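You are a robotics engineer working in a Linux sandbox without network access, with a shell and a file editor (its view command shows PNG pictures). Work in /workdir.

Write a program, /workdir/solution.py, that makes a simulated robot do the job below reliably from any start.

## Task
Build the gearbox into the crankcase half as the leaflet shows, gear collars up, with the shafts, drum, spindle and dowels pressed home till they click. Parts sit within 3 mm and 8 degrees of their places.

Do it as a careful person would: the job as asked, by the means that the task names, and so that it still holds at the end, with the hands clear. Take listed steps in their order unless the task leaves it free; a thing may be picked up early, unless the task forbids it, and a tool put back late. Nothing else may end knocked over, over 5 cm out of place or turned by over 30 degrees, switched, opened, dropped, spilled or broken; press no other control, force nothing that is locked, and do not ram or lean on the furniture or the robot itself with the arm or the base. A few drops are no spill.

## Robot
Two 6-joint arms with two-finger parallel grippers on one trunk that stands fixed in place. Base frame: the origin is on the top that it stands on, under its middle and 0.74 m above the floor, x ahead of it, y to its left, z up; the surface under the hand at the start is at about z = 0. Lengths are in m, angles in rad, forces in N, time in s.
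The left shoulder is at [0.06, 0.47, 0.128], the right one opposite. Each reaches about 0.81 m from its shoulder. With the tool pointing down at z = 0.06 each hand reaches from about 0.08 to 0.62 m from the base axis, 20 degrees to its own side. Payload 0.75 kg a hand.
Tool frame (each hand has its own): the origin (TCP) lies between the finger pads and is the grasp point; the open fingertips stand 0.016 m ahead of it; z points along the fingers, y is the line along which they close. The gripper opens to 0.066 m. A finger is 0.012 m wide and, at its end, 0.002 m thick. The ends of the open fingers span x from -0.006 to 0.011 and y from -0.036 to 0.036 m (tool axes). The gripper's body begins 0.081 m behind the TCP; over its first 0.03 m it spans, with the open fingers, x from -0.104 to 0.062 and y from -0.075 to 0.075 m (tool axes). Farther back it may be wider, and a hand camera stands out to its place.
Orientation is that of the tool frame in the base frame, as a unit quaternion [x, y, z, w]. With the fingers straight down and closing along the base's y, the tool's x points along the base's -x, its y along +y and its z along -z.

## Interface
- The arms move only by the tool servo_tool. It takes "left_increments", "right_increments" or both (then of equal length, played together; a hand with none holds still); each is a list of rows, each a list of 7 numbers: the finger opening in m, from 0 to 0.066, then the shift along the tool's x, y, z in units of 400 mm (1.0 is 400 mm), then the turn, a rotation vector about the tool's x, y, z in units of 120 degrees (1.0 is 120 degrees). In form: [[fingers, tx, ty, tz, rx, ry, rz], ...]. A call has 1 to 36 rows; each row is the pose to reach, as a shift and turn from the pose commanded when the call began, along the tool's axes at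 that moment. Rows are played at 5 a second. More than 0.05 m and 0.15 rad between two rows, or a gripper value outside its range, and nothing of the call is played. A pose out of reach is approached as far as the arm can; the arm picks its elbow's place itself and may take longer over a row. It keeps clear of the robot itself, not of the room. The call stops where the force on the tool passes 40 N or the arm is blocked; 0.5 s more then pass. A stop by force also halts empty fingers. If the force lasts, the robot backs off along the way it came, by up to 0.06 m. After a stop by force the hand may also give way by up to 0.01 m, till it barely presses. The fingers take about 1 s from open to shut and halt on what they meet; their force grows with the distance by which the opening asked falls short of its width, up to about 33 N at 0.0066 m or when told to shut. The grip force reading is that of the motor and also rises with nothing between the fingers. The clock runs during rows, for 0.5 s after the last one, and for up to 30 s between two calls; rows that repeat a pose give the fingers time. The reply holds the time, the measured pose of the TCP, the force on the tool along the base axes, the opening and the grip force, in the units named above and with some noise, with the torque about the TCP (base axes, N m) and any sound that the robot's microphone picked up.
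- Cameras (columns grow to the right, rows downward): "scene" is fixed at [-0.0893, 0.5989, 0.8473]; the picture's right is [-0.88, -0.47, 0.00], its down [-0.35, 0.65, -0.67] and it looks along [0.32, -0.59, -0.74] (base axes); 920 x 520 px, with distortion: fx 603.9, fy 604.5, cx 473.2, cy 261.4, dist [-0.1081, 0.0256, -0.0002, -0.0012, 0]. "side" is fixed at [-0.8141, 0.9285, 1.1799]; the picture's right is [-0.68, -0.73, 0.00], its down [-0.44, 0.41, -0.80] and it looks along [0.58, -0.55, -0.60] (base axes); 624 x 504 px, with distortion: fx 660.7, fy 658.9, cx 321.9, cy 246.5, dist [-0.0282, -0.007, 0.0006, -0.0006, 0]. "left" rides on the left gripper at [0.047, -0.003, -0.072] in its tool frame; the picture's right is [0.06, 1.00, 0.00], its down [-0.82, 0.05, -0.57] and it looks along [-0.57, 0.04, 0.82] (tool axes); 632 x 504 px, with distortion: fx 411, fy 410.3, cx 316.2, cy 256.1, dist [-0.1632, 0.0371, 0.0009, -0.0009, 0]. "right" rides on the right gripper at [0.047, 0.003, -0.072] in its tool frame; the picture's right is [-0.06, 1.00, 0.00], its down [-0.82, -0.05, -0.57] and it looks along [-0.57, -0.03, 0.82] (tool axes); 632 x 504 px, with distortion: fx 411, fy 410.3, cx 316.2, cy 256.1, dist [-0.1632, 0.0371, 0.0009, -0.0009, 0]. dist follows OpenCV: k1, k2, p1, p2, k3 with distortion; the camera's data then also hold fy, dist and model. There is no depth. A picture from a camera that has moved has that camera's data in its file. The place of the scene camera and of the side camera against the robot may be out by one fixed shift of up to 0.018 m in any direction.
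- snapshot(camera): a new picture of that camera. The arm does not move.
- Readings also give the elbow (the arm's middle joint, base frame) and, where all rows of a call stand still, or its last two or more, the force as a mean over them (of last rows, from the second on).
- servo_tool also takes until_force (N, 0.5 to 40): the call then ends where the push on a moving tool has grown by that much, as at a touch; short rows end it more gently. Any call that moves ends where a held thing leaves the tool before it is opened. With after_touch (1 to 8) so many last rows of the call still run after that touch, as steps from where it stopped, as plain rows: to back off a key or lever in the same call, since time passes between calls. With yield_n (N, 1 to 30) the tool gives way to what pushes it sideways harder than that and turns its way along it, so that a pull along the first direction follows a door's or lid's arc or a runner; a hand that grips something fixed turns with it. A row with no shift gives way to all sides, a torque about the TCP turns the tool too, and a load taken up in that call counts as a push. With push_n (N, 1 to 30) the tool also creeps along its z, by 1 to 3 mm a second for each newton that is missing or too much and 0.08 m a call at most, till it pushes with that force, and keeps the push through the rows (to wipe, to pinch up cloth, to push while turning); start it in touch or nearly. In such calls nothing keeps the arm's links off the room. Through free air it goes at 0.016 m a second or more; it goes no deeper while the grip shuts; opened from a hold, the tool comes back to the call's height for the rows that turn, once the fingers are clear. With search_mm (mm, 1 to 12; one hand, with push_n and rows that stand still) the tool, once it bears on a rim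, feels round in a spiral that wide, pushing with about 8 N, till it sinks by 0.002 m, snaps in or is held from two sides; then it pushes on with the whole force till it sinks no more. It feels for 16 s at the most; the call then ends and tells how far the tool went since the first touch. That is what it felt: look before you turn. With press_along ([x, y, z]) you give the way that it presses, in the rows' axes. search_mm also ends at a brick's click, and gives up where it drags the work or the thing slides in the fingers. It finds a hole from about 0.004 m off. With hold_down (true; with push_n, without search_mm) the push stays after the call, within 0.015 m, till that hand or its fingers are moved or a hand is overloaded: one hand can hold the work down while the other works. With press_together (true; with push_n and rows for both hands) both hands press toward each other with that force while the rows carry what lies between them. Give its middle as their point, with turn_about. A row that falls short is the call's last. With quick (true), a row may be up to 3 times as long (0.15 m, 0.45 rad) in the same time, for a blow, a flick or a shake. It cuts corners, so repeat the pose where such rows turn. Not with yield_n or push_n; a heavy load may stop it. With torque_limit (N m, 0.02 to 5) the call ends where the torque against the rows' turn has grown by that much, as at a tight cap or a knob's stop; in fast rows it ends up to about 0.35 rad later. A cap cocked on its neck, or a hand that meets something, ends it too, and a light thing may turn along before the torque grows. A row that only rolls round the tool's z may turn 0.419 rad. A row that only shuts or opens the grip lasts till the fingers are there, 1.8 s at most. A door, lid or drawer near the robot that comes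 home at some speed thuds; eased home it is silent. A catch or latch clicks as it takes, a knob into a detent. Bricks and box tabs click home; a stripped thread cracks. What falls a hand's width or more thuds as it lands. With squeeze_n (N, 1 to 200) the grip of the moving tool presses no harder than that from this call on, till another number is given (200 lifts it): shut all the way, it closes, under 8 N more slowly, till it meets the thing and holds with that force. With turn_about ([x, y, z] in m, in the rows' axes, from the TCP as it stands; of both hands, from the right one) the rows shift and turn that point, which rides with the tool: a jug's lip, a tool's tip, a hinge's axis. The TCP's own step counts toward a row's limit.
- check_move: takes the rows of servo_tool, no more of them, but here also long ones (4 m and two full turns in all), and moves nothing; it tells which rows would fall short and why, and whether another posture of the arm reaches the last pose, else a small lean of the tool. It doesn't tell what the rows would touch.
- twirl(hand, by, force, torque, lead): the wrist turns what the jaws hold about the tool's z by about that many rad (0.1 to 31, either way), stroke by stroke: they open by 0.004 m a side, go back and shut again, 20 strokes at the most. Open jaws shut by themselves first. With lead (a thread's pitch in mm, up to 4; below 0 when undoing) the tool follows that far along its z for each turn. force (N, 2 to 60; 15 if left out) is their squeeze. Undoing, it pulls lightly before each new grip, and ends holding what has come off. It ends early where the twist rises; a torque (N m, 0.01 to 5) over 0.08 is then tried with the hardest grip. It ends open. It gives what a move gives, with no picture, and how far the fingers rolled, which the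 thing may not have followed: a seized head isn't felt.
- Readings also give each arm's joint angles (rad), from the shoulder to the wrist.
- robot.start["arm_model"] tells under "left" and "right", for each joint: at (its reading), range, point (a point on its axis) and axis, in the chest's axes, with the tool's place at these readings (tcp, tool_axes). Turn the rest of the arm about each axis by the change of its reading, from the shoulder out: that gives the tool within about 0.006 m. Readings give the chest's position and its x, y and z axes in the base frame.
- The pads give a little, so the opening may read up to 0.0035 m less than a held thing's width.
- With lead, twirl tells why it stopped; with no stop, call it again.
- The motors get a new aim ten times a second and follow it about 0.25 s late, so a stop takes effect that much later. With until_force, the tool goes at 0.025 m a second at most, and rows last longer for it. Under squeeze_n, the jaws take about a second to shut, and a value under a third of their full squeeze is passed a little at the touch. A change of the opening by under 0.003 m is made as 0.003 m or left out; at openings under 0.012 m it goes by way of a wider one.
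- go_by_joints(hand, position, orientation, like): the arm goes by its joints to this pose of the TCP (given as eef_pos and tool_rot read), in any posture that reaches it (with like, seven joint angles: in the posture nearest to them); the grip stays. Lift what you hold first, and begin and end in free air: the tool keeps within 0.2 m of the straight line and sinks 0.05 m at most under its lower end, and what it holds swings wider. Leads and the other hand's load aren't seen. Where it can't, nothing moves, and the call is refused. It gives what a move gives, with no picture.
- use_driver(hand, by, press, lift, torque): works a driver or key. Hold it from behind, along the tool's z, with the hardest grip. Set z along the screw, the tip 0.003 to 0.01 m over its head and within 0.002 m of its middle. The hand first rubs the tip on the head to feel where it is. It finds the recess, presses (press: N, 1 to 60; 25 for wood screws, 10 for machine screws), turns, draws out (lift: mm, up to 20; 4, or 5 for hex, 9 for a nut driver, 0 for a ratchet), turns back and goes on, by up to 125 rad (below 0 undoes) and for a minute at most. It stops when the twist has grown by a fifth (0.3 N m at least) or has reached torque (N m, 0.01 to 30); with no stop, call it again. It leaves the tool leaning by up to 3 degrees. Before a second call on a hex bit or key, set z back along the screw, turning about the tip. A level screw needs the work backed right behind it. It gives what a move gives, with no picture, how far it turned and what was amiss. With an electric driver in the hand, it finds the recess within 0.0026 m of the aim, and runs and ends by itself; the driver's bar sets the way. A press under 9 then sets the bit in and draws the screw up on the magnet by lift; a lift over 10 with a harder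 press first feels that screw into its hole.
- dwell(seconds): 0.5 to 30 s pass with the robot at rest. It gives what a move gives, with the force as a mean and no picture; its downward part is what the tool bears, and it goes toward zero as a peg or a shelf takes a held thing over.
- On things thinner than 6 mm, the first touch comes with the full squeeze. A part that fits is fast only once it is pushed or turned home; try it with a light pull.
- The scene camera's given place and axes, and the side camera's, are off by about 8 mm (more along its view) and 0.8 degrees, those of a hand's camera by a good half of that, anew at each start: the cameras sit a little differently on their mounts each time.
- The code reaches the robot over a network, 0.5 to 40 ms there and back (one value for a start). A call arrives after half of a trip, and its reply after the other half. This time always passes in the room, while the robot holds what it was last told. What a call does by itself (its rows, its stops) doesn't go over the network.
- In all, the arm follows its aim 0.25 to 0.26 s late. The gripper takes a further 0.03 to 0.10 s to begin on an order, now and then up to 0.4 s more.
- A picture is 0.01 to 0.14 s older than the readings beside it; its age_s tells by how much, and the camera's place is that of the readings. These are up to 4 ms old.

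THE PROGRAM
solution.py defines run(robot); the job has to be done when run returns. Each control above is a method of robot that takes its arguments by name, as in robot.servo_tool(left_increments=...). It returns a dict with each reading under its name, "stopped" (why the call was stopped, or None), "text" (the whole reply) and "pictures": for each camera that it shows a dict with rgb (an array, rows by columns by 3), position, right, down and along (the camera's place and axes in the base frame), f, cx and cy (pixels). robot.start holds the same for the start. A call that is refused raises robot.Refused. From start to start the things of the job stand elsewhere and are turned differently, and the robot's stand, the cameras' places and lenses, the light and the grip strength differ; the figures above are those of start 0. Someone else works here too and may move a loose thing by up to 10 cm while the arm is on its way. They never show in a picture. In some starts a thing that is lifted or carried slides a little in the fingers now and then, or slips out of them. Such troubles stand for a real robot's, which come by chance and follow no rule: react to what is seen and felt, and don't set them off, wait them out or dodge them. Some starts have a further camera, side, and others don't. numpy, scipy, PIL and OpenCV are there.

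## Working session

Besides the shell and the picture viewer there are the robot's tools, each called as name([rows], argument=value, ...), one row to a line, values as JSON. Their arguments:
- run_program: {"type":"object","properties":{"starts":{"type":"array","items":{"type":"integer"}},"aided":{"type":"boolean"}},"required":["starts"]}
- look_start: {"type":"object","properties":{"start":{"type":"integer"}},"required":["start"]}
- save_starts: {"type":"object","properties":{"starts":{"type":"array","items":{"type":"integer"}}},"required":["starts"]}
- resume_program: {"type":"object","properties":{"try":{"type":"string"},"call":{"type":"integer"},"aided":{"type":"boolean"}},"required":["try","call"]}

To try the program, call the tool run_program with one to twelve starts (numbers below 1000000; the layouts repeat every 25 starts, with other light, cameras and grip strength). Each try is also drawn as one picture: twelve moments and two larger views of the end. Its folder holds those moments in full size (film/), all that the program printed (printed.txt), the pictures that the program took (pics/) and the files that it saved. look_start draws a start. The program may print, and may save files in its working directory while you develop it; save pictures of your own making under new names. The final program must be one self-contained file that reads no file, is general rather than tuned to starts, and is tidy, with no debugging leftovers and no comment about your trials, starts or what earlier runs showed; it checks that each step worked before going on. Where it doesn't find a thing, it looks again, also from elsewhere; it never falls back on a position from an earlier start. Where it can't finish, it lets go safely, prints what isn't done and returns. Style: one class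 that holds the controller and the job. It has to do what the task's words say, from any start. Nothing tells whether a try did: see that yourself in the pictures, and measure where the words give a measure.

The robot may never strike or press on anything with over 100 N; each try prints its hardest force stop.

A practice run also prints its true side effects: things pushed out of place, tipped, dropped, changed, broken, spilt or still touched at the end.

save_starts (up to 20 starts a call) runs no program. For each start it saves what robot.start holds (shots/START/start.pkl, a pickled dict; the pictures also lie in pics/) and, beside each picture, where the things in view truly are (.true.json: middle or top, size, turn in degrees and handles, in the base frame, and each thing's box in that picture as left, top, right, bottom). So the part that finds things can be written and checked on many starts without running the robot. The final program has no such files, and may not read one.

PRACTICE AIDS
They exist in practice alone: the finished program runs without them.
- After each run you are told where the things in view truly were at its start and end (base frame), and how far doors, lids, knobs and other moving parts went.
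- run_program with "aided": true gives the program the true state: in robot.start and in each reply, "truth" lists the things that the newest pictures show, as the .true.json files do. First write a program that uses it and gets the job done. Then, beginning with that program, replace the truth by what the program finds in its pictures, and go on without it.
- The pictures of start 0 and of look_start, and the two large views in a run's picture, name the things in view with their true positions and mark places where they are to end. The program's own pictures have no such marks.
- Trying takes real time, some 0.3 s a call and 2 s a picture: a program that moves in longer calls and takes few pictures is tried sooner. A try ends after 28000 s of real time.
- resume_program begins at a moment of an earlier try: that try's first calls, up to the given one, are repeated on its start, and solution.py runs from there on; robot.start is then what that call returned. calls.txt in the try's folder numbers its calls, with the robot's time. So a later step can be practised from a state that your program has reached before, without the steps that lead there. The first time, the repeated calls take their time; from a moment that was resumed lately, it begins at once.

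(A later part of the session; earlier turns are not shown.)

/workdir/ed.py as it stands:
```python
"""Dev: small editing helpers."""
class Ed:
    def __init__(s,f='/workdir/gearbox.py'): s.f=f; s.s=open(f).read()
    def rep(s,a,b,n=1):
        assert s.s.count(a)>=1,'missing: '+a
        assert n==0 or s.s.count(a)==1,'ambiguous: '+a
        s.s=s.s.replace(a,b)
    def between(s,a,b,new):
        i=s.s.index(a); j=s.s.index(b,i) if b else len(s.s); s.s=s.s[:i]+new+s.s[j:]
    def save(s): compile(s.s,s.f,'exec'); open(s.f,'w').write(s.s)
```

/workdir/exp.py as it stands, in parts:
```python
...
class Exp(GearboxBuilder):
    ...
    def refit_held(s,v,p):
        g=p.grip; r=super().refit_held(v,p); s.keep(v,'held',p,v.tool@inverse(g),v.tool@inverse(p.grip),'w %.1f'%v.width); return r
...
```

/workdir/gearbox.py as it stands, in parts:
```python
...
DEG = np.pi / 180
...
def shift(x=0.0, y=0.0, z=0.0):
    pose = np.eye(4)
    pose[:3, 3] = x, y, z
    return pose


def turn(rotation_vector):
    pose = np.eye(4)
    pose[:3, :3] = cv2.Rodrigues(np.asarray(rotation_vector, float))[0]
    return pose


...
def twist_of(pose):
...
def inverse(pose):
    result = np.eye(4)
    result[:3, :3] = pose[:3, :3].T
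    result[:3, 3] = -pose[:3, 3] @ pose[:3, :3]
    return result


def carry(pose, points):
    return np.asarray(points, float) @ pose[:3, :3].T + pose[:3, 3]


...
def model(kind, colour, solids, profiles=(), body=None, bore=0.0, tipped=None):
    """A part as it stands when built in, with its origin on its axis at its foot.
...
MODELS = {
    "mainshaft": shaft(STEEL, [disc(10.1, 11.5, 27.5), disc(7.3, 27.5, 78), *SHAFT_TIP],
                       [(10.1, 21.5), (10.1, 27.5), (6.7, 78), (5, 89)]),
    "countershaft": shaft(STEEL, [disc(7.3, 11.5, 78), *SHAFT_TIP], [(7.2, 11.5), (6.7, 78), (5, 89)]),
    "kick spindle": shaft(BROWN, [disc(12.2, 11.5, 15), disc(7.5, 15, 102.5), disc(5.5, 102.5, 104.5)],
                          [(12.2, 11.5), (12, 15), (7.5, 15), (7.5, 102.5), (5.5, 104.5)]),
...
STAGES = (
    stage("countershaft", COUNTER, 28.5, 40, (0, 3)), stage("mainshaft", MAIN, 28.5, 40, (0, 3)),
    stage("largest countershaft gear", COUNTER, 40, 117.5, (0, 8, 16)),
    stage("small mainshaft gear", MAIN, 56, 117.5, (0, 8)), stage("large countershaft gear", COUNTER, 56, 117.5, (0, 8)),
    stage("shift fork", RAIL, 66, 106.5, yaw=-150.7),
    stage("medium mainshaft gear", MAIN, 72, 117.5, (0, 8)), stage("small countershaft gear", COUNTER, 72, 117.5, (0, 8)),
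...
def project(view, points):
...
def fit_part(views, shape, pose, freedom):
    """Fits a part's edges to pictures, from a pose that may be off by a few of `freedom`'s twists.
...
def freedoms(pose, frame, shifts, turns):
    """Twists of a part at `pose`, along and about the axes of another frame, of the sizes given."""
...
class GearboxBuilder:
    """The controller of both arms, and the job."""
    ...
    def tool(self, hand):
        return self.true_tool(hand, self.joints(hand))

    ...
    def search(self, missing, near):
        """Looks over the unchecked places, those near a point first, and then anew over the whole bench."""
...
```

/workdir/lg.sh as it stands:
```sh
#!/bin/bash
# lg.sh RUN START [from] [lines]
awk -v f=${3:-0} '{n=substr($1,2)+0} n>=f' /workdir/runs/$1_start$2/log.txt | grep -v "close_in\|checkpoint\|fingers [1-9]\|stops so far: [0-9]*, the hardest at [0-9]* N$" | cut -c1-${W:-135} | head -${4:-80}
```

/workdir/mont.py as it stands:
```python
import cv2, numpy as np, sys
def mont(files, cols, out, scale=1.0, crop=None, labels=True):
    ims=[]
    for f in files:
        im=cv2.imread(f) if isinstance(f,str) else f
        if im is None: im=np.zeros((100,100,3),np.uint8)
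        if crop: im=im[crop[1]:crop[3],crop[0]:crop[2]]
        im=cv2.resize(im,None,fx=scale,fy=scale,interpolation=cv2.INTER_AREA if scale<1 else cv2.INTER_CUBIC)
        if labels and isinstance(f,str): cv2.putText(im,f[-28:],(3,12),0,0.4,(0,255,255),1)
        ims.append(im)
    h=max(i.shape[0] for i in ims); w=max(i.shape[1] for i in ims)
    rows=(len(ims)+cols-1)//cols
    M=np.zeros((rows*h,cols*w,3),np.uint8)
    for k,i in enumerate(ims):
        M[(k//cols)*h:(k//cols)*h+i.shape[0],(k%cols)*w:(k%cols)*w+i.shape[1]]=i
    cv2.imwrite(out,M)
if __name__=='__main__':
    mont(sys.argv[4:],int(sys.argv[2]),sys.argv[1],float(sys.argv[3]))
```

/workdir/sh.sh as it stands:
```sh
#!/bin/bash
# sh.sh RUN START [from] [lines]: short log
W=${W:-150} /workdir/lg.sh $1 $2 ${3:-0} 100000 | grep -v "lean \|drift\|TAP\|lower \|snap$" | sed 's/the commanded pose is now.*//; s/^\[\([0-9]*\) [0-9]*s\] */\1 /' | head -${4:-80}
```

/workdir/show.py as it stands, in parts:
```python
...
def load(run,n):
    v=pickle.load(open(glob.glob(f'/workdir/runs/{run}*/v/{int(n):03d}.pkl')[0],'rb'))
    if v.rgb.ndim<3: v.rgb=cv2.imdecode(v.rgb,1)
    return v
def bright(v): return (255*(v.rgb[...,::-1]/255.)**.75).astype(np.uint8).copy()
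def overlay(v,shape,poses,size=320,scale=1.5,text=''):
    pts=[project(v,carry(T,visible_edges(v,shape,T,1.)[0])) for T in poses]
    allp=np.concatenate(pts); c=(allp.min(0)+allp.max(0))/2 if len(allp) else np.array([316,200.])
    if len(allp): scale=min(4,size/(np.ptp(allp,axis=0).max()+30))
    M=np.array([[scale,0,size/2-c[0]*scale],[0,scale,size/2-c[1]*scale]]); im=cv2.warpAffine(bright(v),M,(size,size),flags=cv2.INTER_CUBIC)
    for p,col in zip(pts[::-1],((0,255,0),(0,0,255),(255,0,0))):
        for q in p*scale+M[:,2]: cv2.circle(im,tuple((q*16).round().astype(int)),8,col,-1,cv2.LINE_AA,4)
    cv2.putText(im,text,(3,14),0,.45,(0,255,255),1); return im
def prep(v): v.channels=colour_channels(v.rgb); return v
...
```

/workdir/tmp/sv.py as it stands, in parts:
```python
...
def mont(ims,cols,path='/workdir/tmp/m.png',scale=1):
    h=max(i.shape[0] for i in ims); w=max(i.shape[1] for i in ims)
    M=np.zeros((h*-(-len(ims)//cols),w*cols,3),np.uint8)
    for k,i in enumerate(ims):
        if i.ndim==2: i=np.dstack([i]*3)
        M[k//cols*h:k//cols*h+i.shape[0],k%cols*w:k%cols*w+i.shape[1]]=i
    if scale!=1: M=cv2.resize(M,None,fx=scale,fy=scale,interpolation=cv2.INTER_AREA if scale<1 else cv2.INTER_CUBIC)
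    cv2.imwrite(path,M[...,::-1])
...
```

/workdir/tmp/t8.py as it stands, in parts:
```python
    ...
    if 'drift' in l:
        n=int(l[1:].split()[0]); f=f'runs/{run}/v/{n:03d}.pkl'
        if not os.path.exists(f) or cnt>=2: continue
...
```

View /workdir/tmp/m.png

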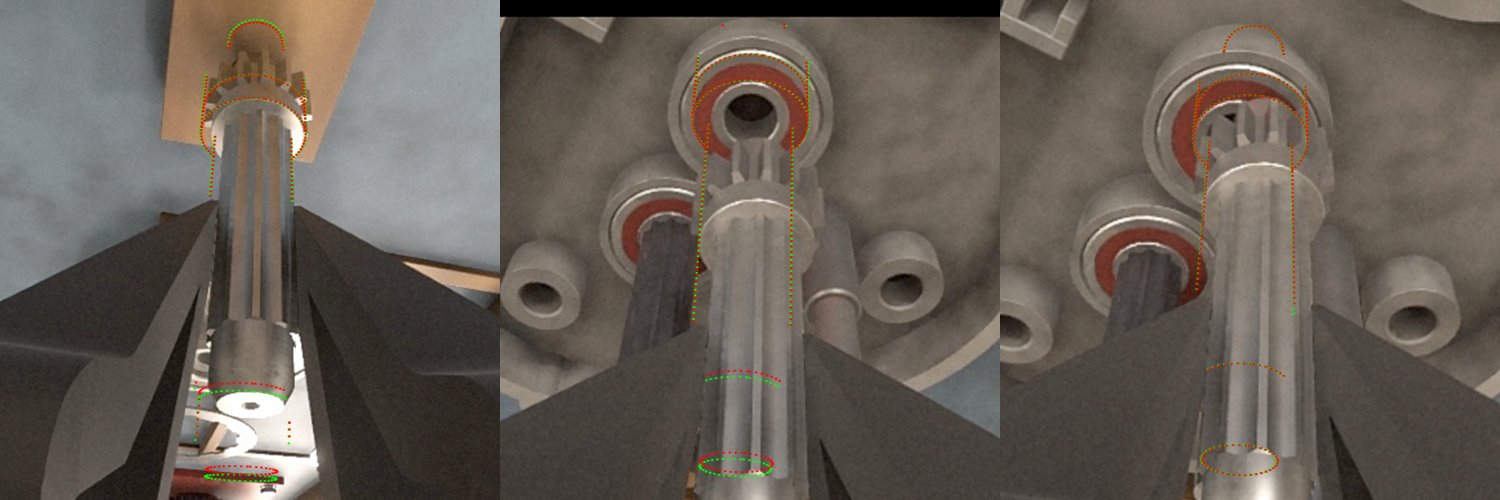

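```bash
cd /workdir; W=170 ./sh.sh 055 6 70 12 | grep held; cat > tmp/t37.py <<'EOF'
from show import *
np.set_printoptions(precision=1,suppress=True,linewidth=170)
ims=[]
for n in (116,119,121):
    v=prep(load('055_start6',n)); m=MODELS[v.name]; pads=v.tool@shift(2,0,11); best=(0,)
    for fr in (((4.5,.6,4.5),(.6,12,.6)),((2.5,.7,4),(.7,5,.7)),((1.2,.7,3),(1.5,3,1.5))):
      for slide in np.arange(-24,1,4):
        s=v.expect@shift(z=slide); o,sh=fit_part([v],m,s,freedoms(s,pads,*fr))
        print('  ',slide,round(sh,2),twist_of(inverse(pads)@o@inverse(v.expect)@pads)*[1,1,1,57,57,57])
        if sh>best[0]: best=sh,o
      print()
    ims.append(overlay(v,m,best[1:],500))
mont(ims,3,'tmp/m.png')
EOF
python -m tmp.t37
```

```text
74 held moved [-0.7  0.   0.6] rot [ 0.8  0.1 -0.2] tilt 0.3 found 0.76 truth-fit [ 6.3 -4.5  0.2] tilt 1 yaw -88 w 13.9
76 held moved [-0.1  0.3  0. ] rot [-0.1  0.1  0. ] tilt 0.5 found 0.70 truth-fit [-1.9 -5.   0.6] tilt 0 yaw 141 w 13.9
78 held moved [0. 0. 0.] rot [-0. -0.  0.] tilt 0.1 found 0.70 truth-fit [-1.8 -5.4  0.6] tilt 0 yaw 140 w 13.9
89 held moved [0.4 0.4 0.1] rot [-0.7  0.3  0.3] tilt 1.1 found 0.71 truth-fit [-2.1 -4.  -0.3] tilt 1 yaw 141 w 13.9
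116 held moved [ 0.6  3.1 -2. ] rot [ 0.3 -3.5 -0.2] tilt 3.5 found 0.16 truth-fit [  4.1  -4.4 -13.3] tilt 1 yaw -92 w 13.9
119 held moved [0. 0. 0.] rot [-0. -0.  0.] tilt 0.3 found 0.23 truth-fit [ -0.1  -3.  -12.3] tilt 4 yaw 107 w 13.9
   -24 0.33 [-0.8  0.8 30.3 -0.2 -9.5  0.1]
   -20 0.62 [ 5.2  1.3 13.3 -0.3 -0.7  0.2]
   -16 0.61 [ 5.3  1.3 13.2 -0.3 -0.8  0.1]
   -12 0.62 [ 5.3  1.3 13.2 -0.3 -0.8  0.1]
   -8 0.62 [ 5.3  1.3 13.1 -0.3 -0.8  0.1]
   -4 0.46 [ 2.9  1.3 13.1 -0.4 -4.6  0.2]
   0 0.3 [ 7.8  0.1  1.8 -0.3  4.6  0.1]

   -24 0.46 [ 5.7  1.3 15.2 -0.8 -6.1  0.3]
   -20 0.62 [ 5.2  1.3 13.3 -0.3 -0.7  0.2]
   -16 0.61 [ 5.2  1.3 13.2 -0.3 -0.7  0.2]
   -12 0.62 [ 5.3  1.3 13.2 -0.3 -0.7  0.1]
   -8 0.62 [ 5.3  1.3 13.2 -0.3 -0.8  0.2]
   -4 0.32 [ 5.   0.2 13.   0.8 -1.7 -0.3]
   0 0.32 [ 5.6  0.2  2.4 -0.4  8.2  0.2]

   -24 0.38 [ 5.1  1.3 17.  -1.4 -5.1  0.7]
   -20 0.47 [ 5.6  1.3 15.8 -0.7 -6.6  0.7]
   -16 0.61 [ 5.2  1.3 13.3 -0.2 -0.7  0.3]
   -12 0.62 [ 5.2  1.3 13.3 -0.2 -0.7  0.3]
   -8 0.62 [ 5.2  1.3 13.3 -0.2 -0.7  0.3]
   -4 0.33 [ 2.9  1.1  4.   0.6  6.2 -0.3]
   0 0.3 [ 0.7 -1.   5.4  1.2  4.3 -0.5]

   -24 0.33 [22.3  0.  23.8 -0.1 12.1  0. ]
   -20 0.34 [19.5 -0.1 24.5 -0.2 20.3  0.1]
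   -16 0.33 [19.  -0.  23.2 -0.4 15.   0.2]
   -12 0.57 [ 5.   2.2 11.1 -0.5  2.7  0.2]
   -8 0.2 [-2.8  1.   9.2 -0.7 -4.   0.2]
   -4 0.24 [-3.   0.1 -2.  -0.4  0.6  0.1]
   0 0.25 [-3.   0.1 -2.  -0.4  0.7  0.1]

   -24 0.29 [ 3.9  2.  21.7 -0.6 -5.3  0.3]
   -20 0.43 [ 5.6  2.1 11.5 -0.8 -0.9  0.3]
   -16 0.56 [ 5.   2.2 11.2 -0.5  2.8  0.2]
   -12 0.57 [ 5.   2.2 11.1 -0.5  2.7  0.2]
   -8 0.42 [ 3.7  2.2  6.3 -0.3 -0.1  0.2]
   -4 0.56 [ 5.   2.2 11.  -0.4  2.6  0.2]
   0 0.26 [-1.9  2.  -2.9 -0.1  0.4  0.1]

   -24 0.22 [ 7.7 -0.5 21.7 -0.1  0.  -0. ]
   -20 0.39 [ 5.2  2.2 14.2 -1.2 -2.   0.8]
   -16 0.48 [ 5.2  2.  10.7 -1.   2.1  0.4]
   -12 0.57 [ 4.9  2.2 11.2 -0.5  2.8  0.3]
   -8 0.58 [ 4.9  2.2 11.3 -0.4  2.8  0.3]
   -4 0.3 [ 2.8  1.6  7.  -1.9  2.5  0.8]
   0 0.24 [-2.3 -0.  -2.5 -0.6 -0.   0.1]

   -24 0.36 [11.2 -0.3 26.7 -0.1 10.3  0. ]
   -20 0.26 [12.8  0.2 18.3 -0.1  9.4  0. ]
   -16 0.34 [11.4 -0.4 24.8 -0.2 10.3  0.1]
   -12 0.54 [ 5.   2.2 11.  -0.4  2.6  0.2]
   -8 0.26 [13.7 -1.2 11.8  0.3 24.   0.1]
   -4 0.31 [8.2 1.3 0.1 0.1 0.9 0. ]
   0 0.3 [ 7.9  1.4  1.8 -0.2  0.5  0.1]

   -24 0.35 [11.5 -0.4 24.7 -0.2 10.1  0.1]
   -20 0.35 [11.4 -0.4 24.7 -0.2 10.1  0.1]
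   -16 0.53 [ 5.   2.2 11.  -0.5  2.7  0.2]
   -12 0.55 [ 5.   2.2 11.  -0.4  2.7  0.2]
   -8 0.26 [ 6.6  1.5  4.4 -0.5  4.1  0.2]
   -4 0.44 [ 4.9  2.3 10.6 -0.3  4.9  0.1]
   0 0.22 [-1.5  0.1 -5.7  0.2 -0.4 -0. ]

   -24 0.33 [11.8 -0.5 24.7 -0.5  7.6  0.4]
   -20 0.33 [ 4.9  2.1 14.7 -2.1 -1.4  0.9]
   -16 0.43 [ 5.1  1.9 10.9 -1.4  2.6  0.5]
   -12 0.54 [ 5.   2.2 11.1 -0.5  2.7  0.3]
   -8 0.55 [ 4.9  2.2 11.2 -0.4  2.8  0.3]
   -4 0.31 [ 2.8  1.9  7.  -1.4  2.3  0.6]
   0 0.21 [-1.4 -0.2 -4.8 -0.7 -0.5  0.1]
```

View /workdir/tmp/m.png

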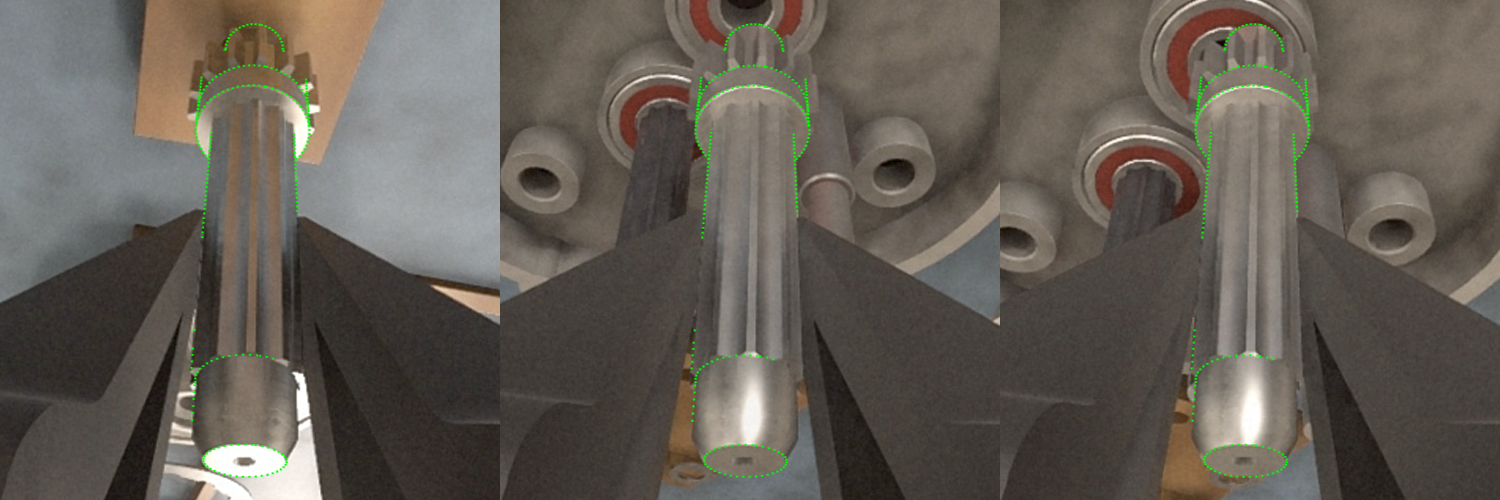

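```bash
cd /workdir; cat > tmp/t38.py <<'EOF'
# synthetic slides: pretend that the part was expected higher / pivoted
from tmp.off import *
from show import load,prep
import os,collections
from multiprocessing import Pool
def cases():
    out=[]
    for run in sorted(glob.glob('runs/05[23]_*'))+['runs/055_start6']:
        run=run[5:]; first=None; seq=0
        for f in sorted(glob.glob(f'runs/{run}/v/*.pkl'),key=lambda f:int(os.path.basename(f)[:-4])):
            v=pickle.load(open(f,'rb'))
            if v.tag=='rest': first=None
            if v.tag!='held': continue
            if first is None: first=inverse(v.expect)@v.tool; seq=0
            seq+=1
            if seq<=3 and not (run=='055_start6' and v.name=='mainshaft'): out.append((run,v.n,v.name,first,seq))
    return out
def one(c):
    run,n,name,first,seq=c; v=prep(load(run,n)); m=MODELS[name]; r=np.random.default_rng(n+int(run.split('start')[1]))
    b=GearboxBuilder.__new__(GearboxBuilder); pads=v.tool@shift(2,0,11)
    _,f0=fit_part([v],m,v.fitted,freedoms(v.fitted,pads,(.2,.2,.2),(.1,.1,.1)))
    if f0<0.35: return None
    d=r.uniform(3,18) if m.height>50 else r.uniform(2,7); piv=r.normal()*5*(r.random()<.5)
    e=shift(z=d)@pads@turn(Y*piv*DEG)@inverse(pads)@v.tool@inverse(first); g=inverse(e)@v.tool
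    p=Record(model=m,grip=g,first_grip=g,clarity=0.7 if seq==1 else f0); t=time.time(); b.refit_held(v,p); T=v.tool@inverse(p.grip)
    return name,np.linalg.norm(T[:3,3]-v.fitted[:3,3]),np.arccos(min(1,T[:3,2]@v.fitted[:3,2]))/DEG,time.time()-t,p.clarity,f0,run,n,d,piv
if __name__=='__main__':
    if not os.path.exists('tmp/c38.pkl'): pickle.dump(cases(),open('tmp/c38.pkl','wb'))
    cs=pickle.load(open('tmp/c38.pkl','rb')); kinds=sys.argv[1].split(',')
    cs=[c for c in cs if MODELS[c[2]].kind in kinds][::int(sys.argv[2])]
    rs=[r for r in Pool(2).map(one,cs) if r]; by=collections.defaultdict(list)
    for r in rs: by[r[0] if MODELS[r[0]].kind=='shaft' else MODELS[r[0]].kind].append(r)
    for k,v in by.items():
        a=np.array([r[1:4] for r in v]); print(k,len(v),'bad',((a[:,0]>3)|(a[:,1]>4)).sum(),'very bad',(a[:,0]>6).sum(),'med %.2f time %.1f'%(np.median(a[:,0]),a[:,2].mean()))
    if sys.argv[3:]:
        for r in rs:
            if r[1]>3 or r[2]>4: print(r[0],*('%.2f'%x for x in r[1:6]),*r[6:8],'%.0f %.0f'%r[8:])
EOF
export OMP_NUM_THREADS=1 OPENBLAS_NUM_THREADS=1; time python -m tmp.t38 shaft,drum 1
```

```text
countershaft 39 bad 18 very bad 15 med 0.49 time 0.6
mainshaft 36 bad 10 very bad 9 med 0.41 time 0.7
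kick spindle 36 bad 20 very bad 12 med 3.28 time 0.7
drum 51 bad 11 very bad 10 med 0.33 time 0.7
real	1m4.539s
user	2m1.095s
sys	0m3.336s
```

```bash
cd /workdir; cat > tmp/e69.py <<'EOF'
from ed import Ed
e=Ed()
e.between('''        best = found
        slides =''','''        part.clarity = found''','''        best = found
        slides = np.arange(-28, 17, 4) if part.model.height > 50 else (0, -4)
        for slide, pivot in product(slides, (0, -12, 12)) if found < 0.87 * part.clarity else ():
            start = pads @ turn(Y * pivot * DEG) @ inverse(pads) @ view.tool @ inverse(part.grip) @ shift(z=slide)
            other, share = fit_part([view], part.model, start, np.array([*freedoms(start, pads, (2.5, 0.6, 2.5), (0.5, 5, 0.5)), *roll]))
            merit = share - 0.04 - 0.02 * np.sqrt(np.linalg.norm(carry(other @ inverse(before), pads[:3, 3]) - pads[:3, 3]))
            if merit > max(best, 0.2):
                best, pose, found, part.first_grip = merit, other, share, inverse(other) @ view.tool
''')
e.save()
EOF
python -m tmp.e69; export OMP_NUM_THREADS=1 OPENBLAS_NUM_THREADS=1; time python -m tmp.t38 shaft,drum 1 v
```

```text
countershaft 39 bad 0 very bad 0 med 0.06 time 2.5
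mainshaft 36 bad 0 very bad 0 med 0.06 time 2.9
kick spindle 36 bad 1 very bad 0 med 0.06 time 3.3
drum 51 bad 10 very bad 7 med 0.07 time 3.3
kick spindle 3.75 1.95 0.09 0.62 0.64 052_start123 577 7 -0
shift drum 13.30 0.29 3.89 0.10 0.66 052_start123 609 13 -0
shift drum 9.59 1.34 3.05 0.23 0.61 052_start124 626 14 -0
shift drum 2.71 6.52 3.69 0.40 0.56 052_start125 636 12 1
shift drum 13.13 4.96 3.70 0.16 0.60 052_start125 638 17 6
shift drum 4.51 20.93 3.54 0.27 0.78 052_start125 660 10 18
shift drum 20.93 0.58 3.07 0.45 0.64 053_start147 601 17 -0
shift drum 5.72 0.32 3.91 0.35 0.80 053_start147 603 14 -0
shift drum 9.50 3.85 3.85 0.15 0.74 053_start159 634 13 4
shift drum 10.92 0.60 3.32 0.18 0.73 053_start166 580 11 0
shift drum 11.36 0.16 4.19 0.31 0.79 055_start6 1227 12 -6
real	4m20.121s
user	8m7.300s
sys	0m11.116s
```

```bash
cd /workdir; export OMP_NUM_THREADS=1 OPENBLAS_NUM_THREADS=1; time python -m tmp.t38 gear,fork,washer,strainer,dowel 2 v
```

```text
gear 161 bad 3 very bad 0 med 0.14 time 0.4
fork 39 bad 7 very bad 0 med 0.88 time 0.4
washer 37 bad 7 very bad 0 med 1.66 time 0.1
strainer 18 bad 7 very bad 2 med 2.59 time 0.2
dowel 88 bad 7 very bad 1 med 1.28 time 0.3
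shift fork 4.41 5.45 0.60 0.51 0.59 052_start123 285 5 -12
oil strainer 6.07 2.42 0.06 0.68 0.55 052_start123 751 5 -2
oil strainer 5.60 0.75 0.40 0.81 0.72 052_start123 928 6 10
case dowel 3.65 0.27 0.05 0.63 0.63 052_start123 1164 5 0
case dowel 4.25 0.44 0.05 0.65 0.60 052_start123 1371 5 -0
shift fork 3.65 2.01 0.08 0.40 0.46 052_start124 429 6 -0
thrust washer 3.82 3.45 0.44 0.58 0.63 052_start124 559 6 -0
oil strainer 5.05 7.67 0.05 0.62 0.70 052_start124 794 3 -0
oil strainer 7.94 1.86 0.05 0.77 0.76 052_start124 799 7 1
case dowel 1.73 4.02 0.45 0.65 0.59 052_start124 875 6 -0
medium mainshaft gear 3.69 1.53 0.56 0.33 0.41 052_start125 340 6 0
oil strainer 3.16 0.73 0.05 0.79 0.84 052_start125 738 6 -0
small mainshaft gear 1.42 4.64 0.51 0.50 0.52 052_start127 178 6 -4
thrust washer 4.20 3.39 0.06 0.53 0.56 052_start127 589 6 -0
oil strainer 4.84 0.80 0.06 0.68 0.70 052_start129 811 4 0
case dowel 0.68 7.95 0.50 0.50 0.56 052_start129 1173 5 6
shift fork 3.98 2.95 0.62 0.49 0.52 053_start130 368 6 6
case dowel 4.23 0.57 0.05 0.58 0.65 053_start137 979 7 -0
shift fork 3.55 2.19 0.61 0.42 0.50 053_start142 411 6 -0
thrust washer 3.66 4.12 0.08 0.65 0.71 053_start142 549 6 -6
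thrust washer 3.80 3.24 0.06 0.59 0.62 053_start142 576 6 0
shift fork 3.42 3.50 0.11 0.50 0.57 053_start147 265 6 0
thrust washer 3.97 5.69 0.07 0.63 0.65 053_start147 506 4 6
oil strainer 5.55 2.18 0.48 0.74 0.60 053_start147 762 5 3
shift fork 4.05 3.72 0.09 0.52 0.55 053_start159 302 6 -6
thrust washer 3.30 3.18 0.51 0.57 0.64 053_start159 524 6 -0
case dowel 3.27 1.35 0.42 0.69 0.69 053_start159 920 7 -0
case dowel 12.34 0.06 0.37 0.48 0.85 053_start166 758 6 6
small mainshaft gear 0.35 5.41 0.68 0.50 0.50 055_start6 407 2 -7
shift fork 4.05 3.17 0.12 0.44 0.49 055_start6 775 4 3
thrust washer 2.16 5.54 0.07 0.74 0.82 055_start6 1090 7 -1
real	1m10.389s
user	2m7.857s
sys	0m5.099s
```

```bash
cd /workdir; cat > st.sh <<'EOF'
#!/bin/bash
# st.sh RUN START STAGE [lines]: short log of a stage
a=$(grep "== checkpoint $3$" /workdir/runs/$1_start$2/log.txt | sed 's/^\[\([0-9]*\).*/\1/')
/workdir/sh.sh $1 $2 $a 100000 | awk -v s="STAGE $3 " '{print} index($0,s){exit}' | grep -v "fingers\|thud" | sed 's/array(//g; s/truth-fit/tf/; s/rot \[[^]]*\] //; s/missing.*//; s/  */ /g' | head -${4:-60}
EOF
chmod +x st.sh; for s in 3 8 11 13; do echo "== $s"; ./st.sh 055 $s 6 34 | tail -n +7; done
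```

```text
== 3
411 look_down 250.0 0.0 250 left 
411 TRUTH [([224., -55., 8.]), 0)]
411 plan medium mainshaft gear [223.5 -56.2 8. ] axis [0. 0. 1.] cost 4.3 left (-120, 20) risk 0 to [374.1 -1. 71.9] 10s
414 rest moved [ 0.8 -1.7 -0.8] tilt 0.0 found 0.43 tf [-0.2 3. 0.8] tilt 0 yaw 153 
416 rest moved [ 0. -0.2 -0.1] tilt 0.0 found 0.45 tf [-0.3 3.2 0.8] tilt 0 yaw 153 
423 held moved [-0. -0.1 -0.7] tilt 0.9 found 0.60 tf [0.4 3.4 1.2] tilt 0 yaw 154 w 31.3
425 FORCED DROP (130, 50)
427 SLIPPED medium mainshaft gear width 0.0 at [225.1 -57. 148.4]
428 FORGET medium mainshaft gear
431 look_down 216.0 -62.0 250 right 
431 TRUTH [([180., -18., 8.]), 180)]
431 plan medium mainshaft gear [178. -16.6 16. ] axis [-0.4 0.9 -0. ] cost inf 1s
431 FORGET medium mainshaft gear
433 look_down 178.0 -16.0 250 right 
433 TRUTH [([180., -18., 8.]), 180)]
435 look_down 98.0 38.0 250 right 
435 TRUTH [([180., -18., 8.]), 180)]
437 look_down 154.0 -128.0 250 right 
437 TRUTH [([180., -18., 8.]), 180)]
440 look_down 246.0 70.0 250 left 
440 TRUTH [([180., -18., 8.]), 180)]
442 look_down 352.0 20.0 250 left 
442 TRUTH [([180., -18., 8.]), 180)]
442 plan medium mainshaft gear [178.9 -19.8 16. ] axis [-1. -0.3 0. ] cost inf 1s
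442 FORGET medium mainshaft gear
444 look_down 178.0 -20.0 250 left 
444 TRUTH [([180., -18., 8.]), 180)]
447 look_down 136.0 -106.0 250 right 
== 8
418 rest moved [ 0.3 -0.2 0.2] tilt 0.0 found 0.49 tf [ 3.7 -3.9 0.1] tilt 0 yaw 92 
428 held moved [-0.7 0.4 -0.9] tilt 1.4 found 0.52 tf [ 3.3 -5. 0.9] tilt 0 yaw 91 w 31.0
430 FORCED DROP (130, 50)
432 SLIPPED medium mainshaft gear width 0.0 at [342. 264.9 148.4]
433 FORGET medium mainshaft gear
435 look_down 338.0 258.0 250 left 
435 TRUTH [([349., 140., 13.]), 20)]
437 look_down 408.0 202.0 250 left 
437 TRUTH [([349., 140., 13.]), 20)]
439 look_down 320.0 350.0 250 left 
439 TRUTH [([349., 140., 13.]), 20)]
441 look_down 282.0 164.0 250 left 
441 TRUTH [([349., 140., 13.]), 20)]
441 plan medium mainshaft gear [346.9 144.5 12.6] axis [-0.1 -0.4 -0.9] cost inf 11s
441 FORGET medium mainshaft gear
443 look_down 346.0 144.0 250 left 
443 TRUTH [([349., 140., 13.]), 20)]
445 look_down 438.0 130.0 250 left 
445 TRUTH [([349., 140., 13.]), 20)]
447 look_down 286.0 216.0 250 left 
447 TRUTH [([349., 140., 13.]), 20)]
449 look_down 196.0 26.0 250 left 
449 TRUTH [([349., 140., 13.]), 20)]
449 plan medium mainshaft gear [339.2 132.8 21.3] axis [-0.6 -0.8 0.1] cost inf 7s
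449 FORGET medium mainshaft gear
451 look_down 340.0 132.0 250 left 
451 TRUTH [([349., 140., 13.]), 20)]
453 look_down 428.0 120.0 250 left 
== 11
489 rest moved [ 0.1 -0.3 0.3] tilt 0.0 found 0.46 tf [ 5.2 1.6 -0.1] tilt 0 yaw 66 
497 held moved [ 0.2 0.6 -1.3] tilt 1.1 found 0.52 tf [5.8 0.7 1.2] tilt 0 yaw 67 w 31.6
499 FORCED DROP (130, 50)
501 SLIPPED medium mainshaft gear width 0.0 at [334.2 323.9 149.8]
502 FORGET medium mainshaft gear
504 look_down 332.0 314.0 250 left 
504 TRUTH [([205., 352., 8.]), 180)]
504 plan medium mainshaft gear [203.1 351.5 16. ] axis [ 1. -0.3 -0. ] cost 32.9 left (-168, 20) risk 9 to [161.4 -16.2 8. ] 11s
507 rest moved [0. 0. 0.] tilt 90.0 found 0.15 tf [ 1.9 0.5 -8. ] tilt 180 yaw 128 MISSING
510 FORGET medium mainshaft gear
512 look_down 206.0 350.0 250 left 
512 TRUTH [([205., 352., 8.]), 180)]
514 look_down 196.0 256.0 250 left 
514 TRUTH [([205., 352., 8.]), 180)]
516 look_down 272.0 434.0 250 left 
516 TRUTH [([205., 352., 8.]), 180)]
516 plan medium mainshaft gear [283.4 466.5 16. ] axis [-0.8 -0.6 0. ] cost inf 5s
516 FORGET medium mainshaft gear
518 look_down 284.0 460.0 250 left 
518 TRUTH [([205., 352., 8.]), 180)]
518 plan medium mainshaft gear [293.5 438.7 16. ] axis [-1. 0.1 0. ] cost inf 2s
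518 FORGET medium mainshaft gear
520 look_down 294.0 438.0 250 left 
520 TRUTH [([205., 352., 8.]), 180)]
522 look_down 198.0 434.0 250 left 
522 TRUTH [([205., 352., 8.]), 180)]
522 plan medium mainshaft gear [206.7 457.6 16. ] axis [ 0.9 -0.5 -0. ] cost 30.2 left (138, 30) risk 6 to [320.9 -49.8 71.8] 22s
524 rest moved [0. 0. 0.] tilt 90.0 found 0.08 tf [ -1.7 -105.6 -8. ] tilt 180 yaw 128 MISSING
== 13
533 rest moved [ 0.4 -0.6 1.1] tilt 0.0 found 0.37 tf [-3.6 0.4 -1. ] tilt 0 yaw 48 
541 held moved [ 0.8 -0.3 0.1] tilt 2.8 found 0.36 tf [-4.1 -0.1 -0.6] tilt 1 yaw 48 w 31.0
543 FORCED DROP (130, 50)
545 SLIPPED medium mainshaft gear width 0.0 at [380.7 215.2 147.5]
546 FORGET medium mainshaft gear
548 look_down 378.0 210.0 250 left 
548 TRUTH [([248., 140., 8.]), 0)]
548 plan medium mainshaft gear [253.7 141.6 16. ] axis [-0.8 -0.5 0. ] cost 9.3 left (32, 25) risk 0 to [379.4 -98.7 72. ] 3s
551 rest moved [0. 0. 0.] tilt 90.0 found 0.19 tf [-5.7 -1.6 -8. ] tilt 0 yaw 13 MISSING
554 FORGET medium mainshaft gear
556 look_down 254.0 142.0 250 left 
556 TRUTH [([248., 140., 8.]), 0)]
558 look_down 200.0 228.0 250 left 
558 TRUTH [([248., 140., 8.]), 0)]
560 look_down 254.0 30.0 250 left 
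560 TRUTH [([248., 140., 8.]), 0)]
560 plan medium mainshaft gear [252.7 140.7 8. ] axis [0. 0. 1.] cost 5.7 left (10, -30) risk 0 to [379.4 -98.7 72. ] 8s
562 rest moved [-0.4 -0.5 0.1] tilt 0.0 found 0.40 tf [-4.3 -0.2 -0.1] tilt 0 yaw 13 
564 rest moved [ 0. -0.2 0.5] tilt 0.0 found 0.39 tf [-4.3 -0. -0.6] tilt 0 yaw 13 
572 held moved [-1.5 0.3 0.4] tilt 3.3 found 0.43 tf [-3.9 0.4 -0.4] tilt 1 yaw 13 w 31.3
573 <servo_tool> stopped in row 5 (left hand): the held thing left the tool; 
573 SLIPPED medium mainshaft gear width 0.0 at [259.1 140.2 129.4]
574 FORGET medium mainshaft gear
576 look_down 252.0 140.0 250 left 
576 TRUTH [([250., 132., 8.]), 0)]
578 look_down 292.0 224.0 250 left 
578 TRUTH [([250., 132., 8.]), 0)]
580 look_down 156.0 132.0 250 left 
```

```bash
cd /workdir; cat > tmp/t39.py <<'EOF'
# dataset of fallen parts in search views
from tmp.off import *
from show import load,prep,mont,bright
import re
def dataset(runs='055'):
    out=[]
    for f in sorted(glob.glob(f'runs/{runs}*/log.txt')):
        run=f.split('/')[1]; k=None; seen=set()
        for l in open(f):
            m=re.search(r'== checkpoint (\d+)',l)
            if m: k=int(m.group(1))
            m=re.match(r'\[(\d+) .*TRUTH (.*)',l)
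            if not m: continue
            n=int(m.group(1))
            for c,t in re.findall(r'array\(\[(.*?)\]\), (\d+)',m.group(2)):
                c=np.array([float(x) for x in c.split(',')]); t=int(t)
                if c[2]>45 or not glob.glob(f'runs/{run}/v/{n:03d}.pkl'): continue
                v=load(run,n); px=project(v,c)
                if v.tag=='search' and 50<px[0]<580 and 45<px[1]<300 and sum(s==(k,*c) for s,_ in seen)<3:
                    seen.add(((k,*c),n)); out.append((run,n,k,c,t))
    return out
if __name__=='__main__':
    d=dataset(); pickle.dump(d,open('tmp/fallen.pkl','wb')); print(len(d)); ims=[]
    for run,n,k,c,t in d:
        if MODELS[STAGES[k].name].kind not in sys.argv[1].split(','): continue
        v=load(run,n); p=project(v,c); s=1.4
        im=cv2.warpAffine(bright(v),np.array([[s,0,80-p[0]*s],[0,s,80-p[1]*s]]),(160,160),flags=cv2.INTER_CUBIC); cv2.putText(im,f'{run[9:]}/{n} k{k} t{t}',(2,11),0,.38,(0,255,255),1); ims.append((k,t,im))
    mont([i[2] for i in sorted(ims,key=lambda i:i[:2])],12,'tmp/m.png'); print(len(ims))
EOF
python -m tmp.t39 gear
```

```text
137
90
```

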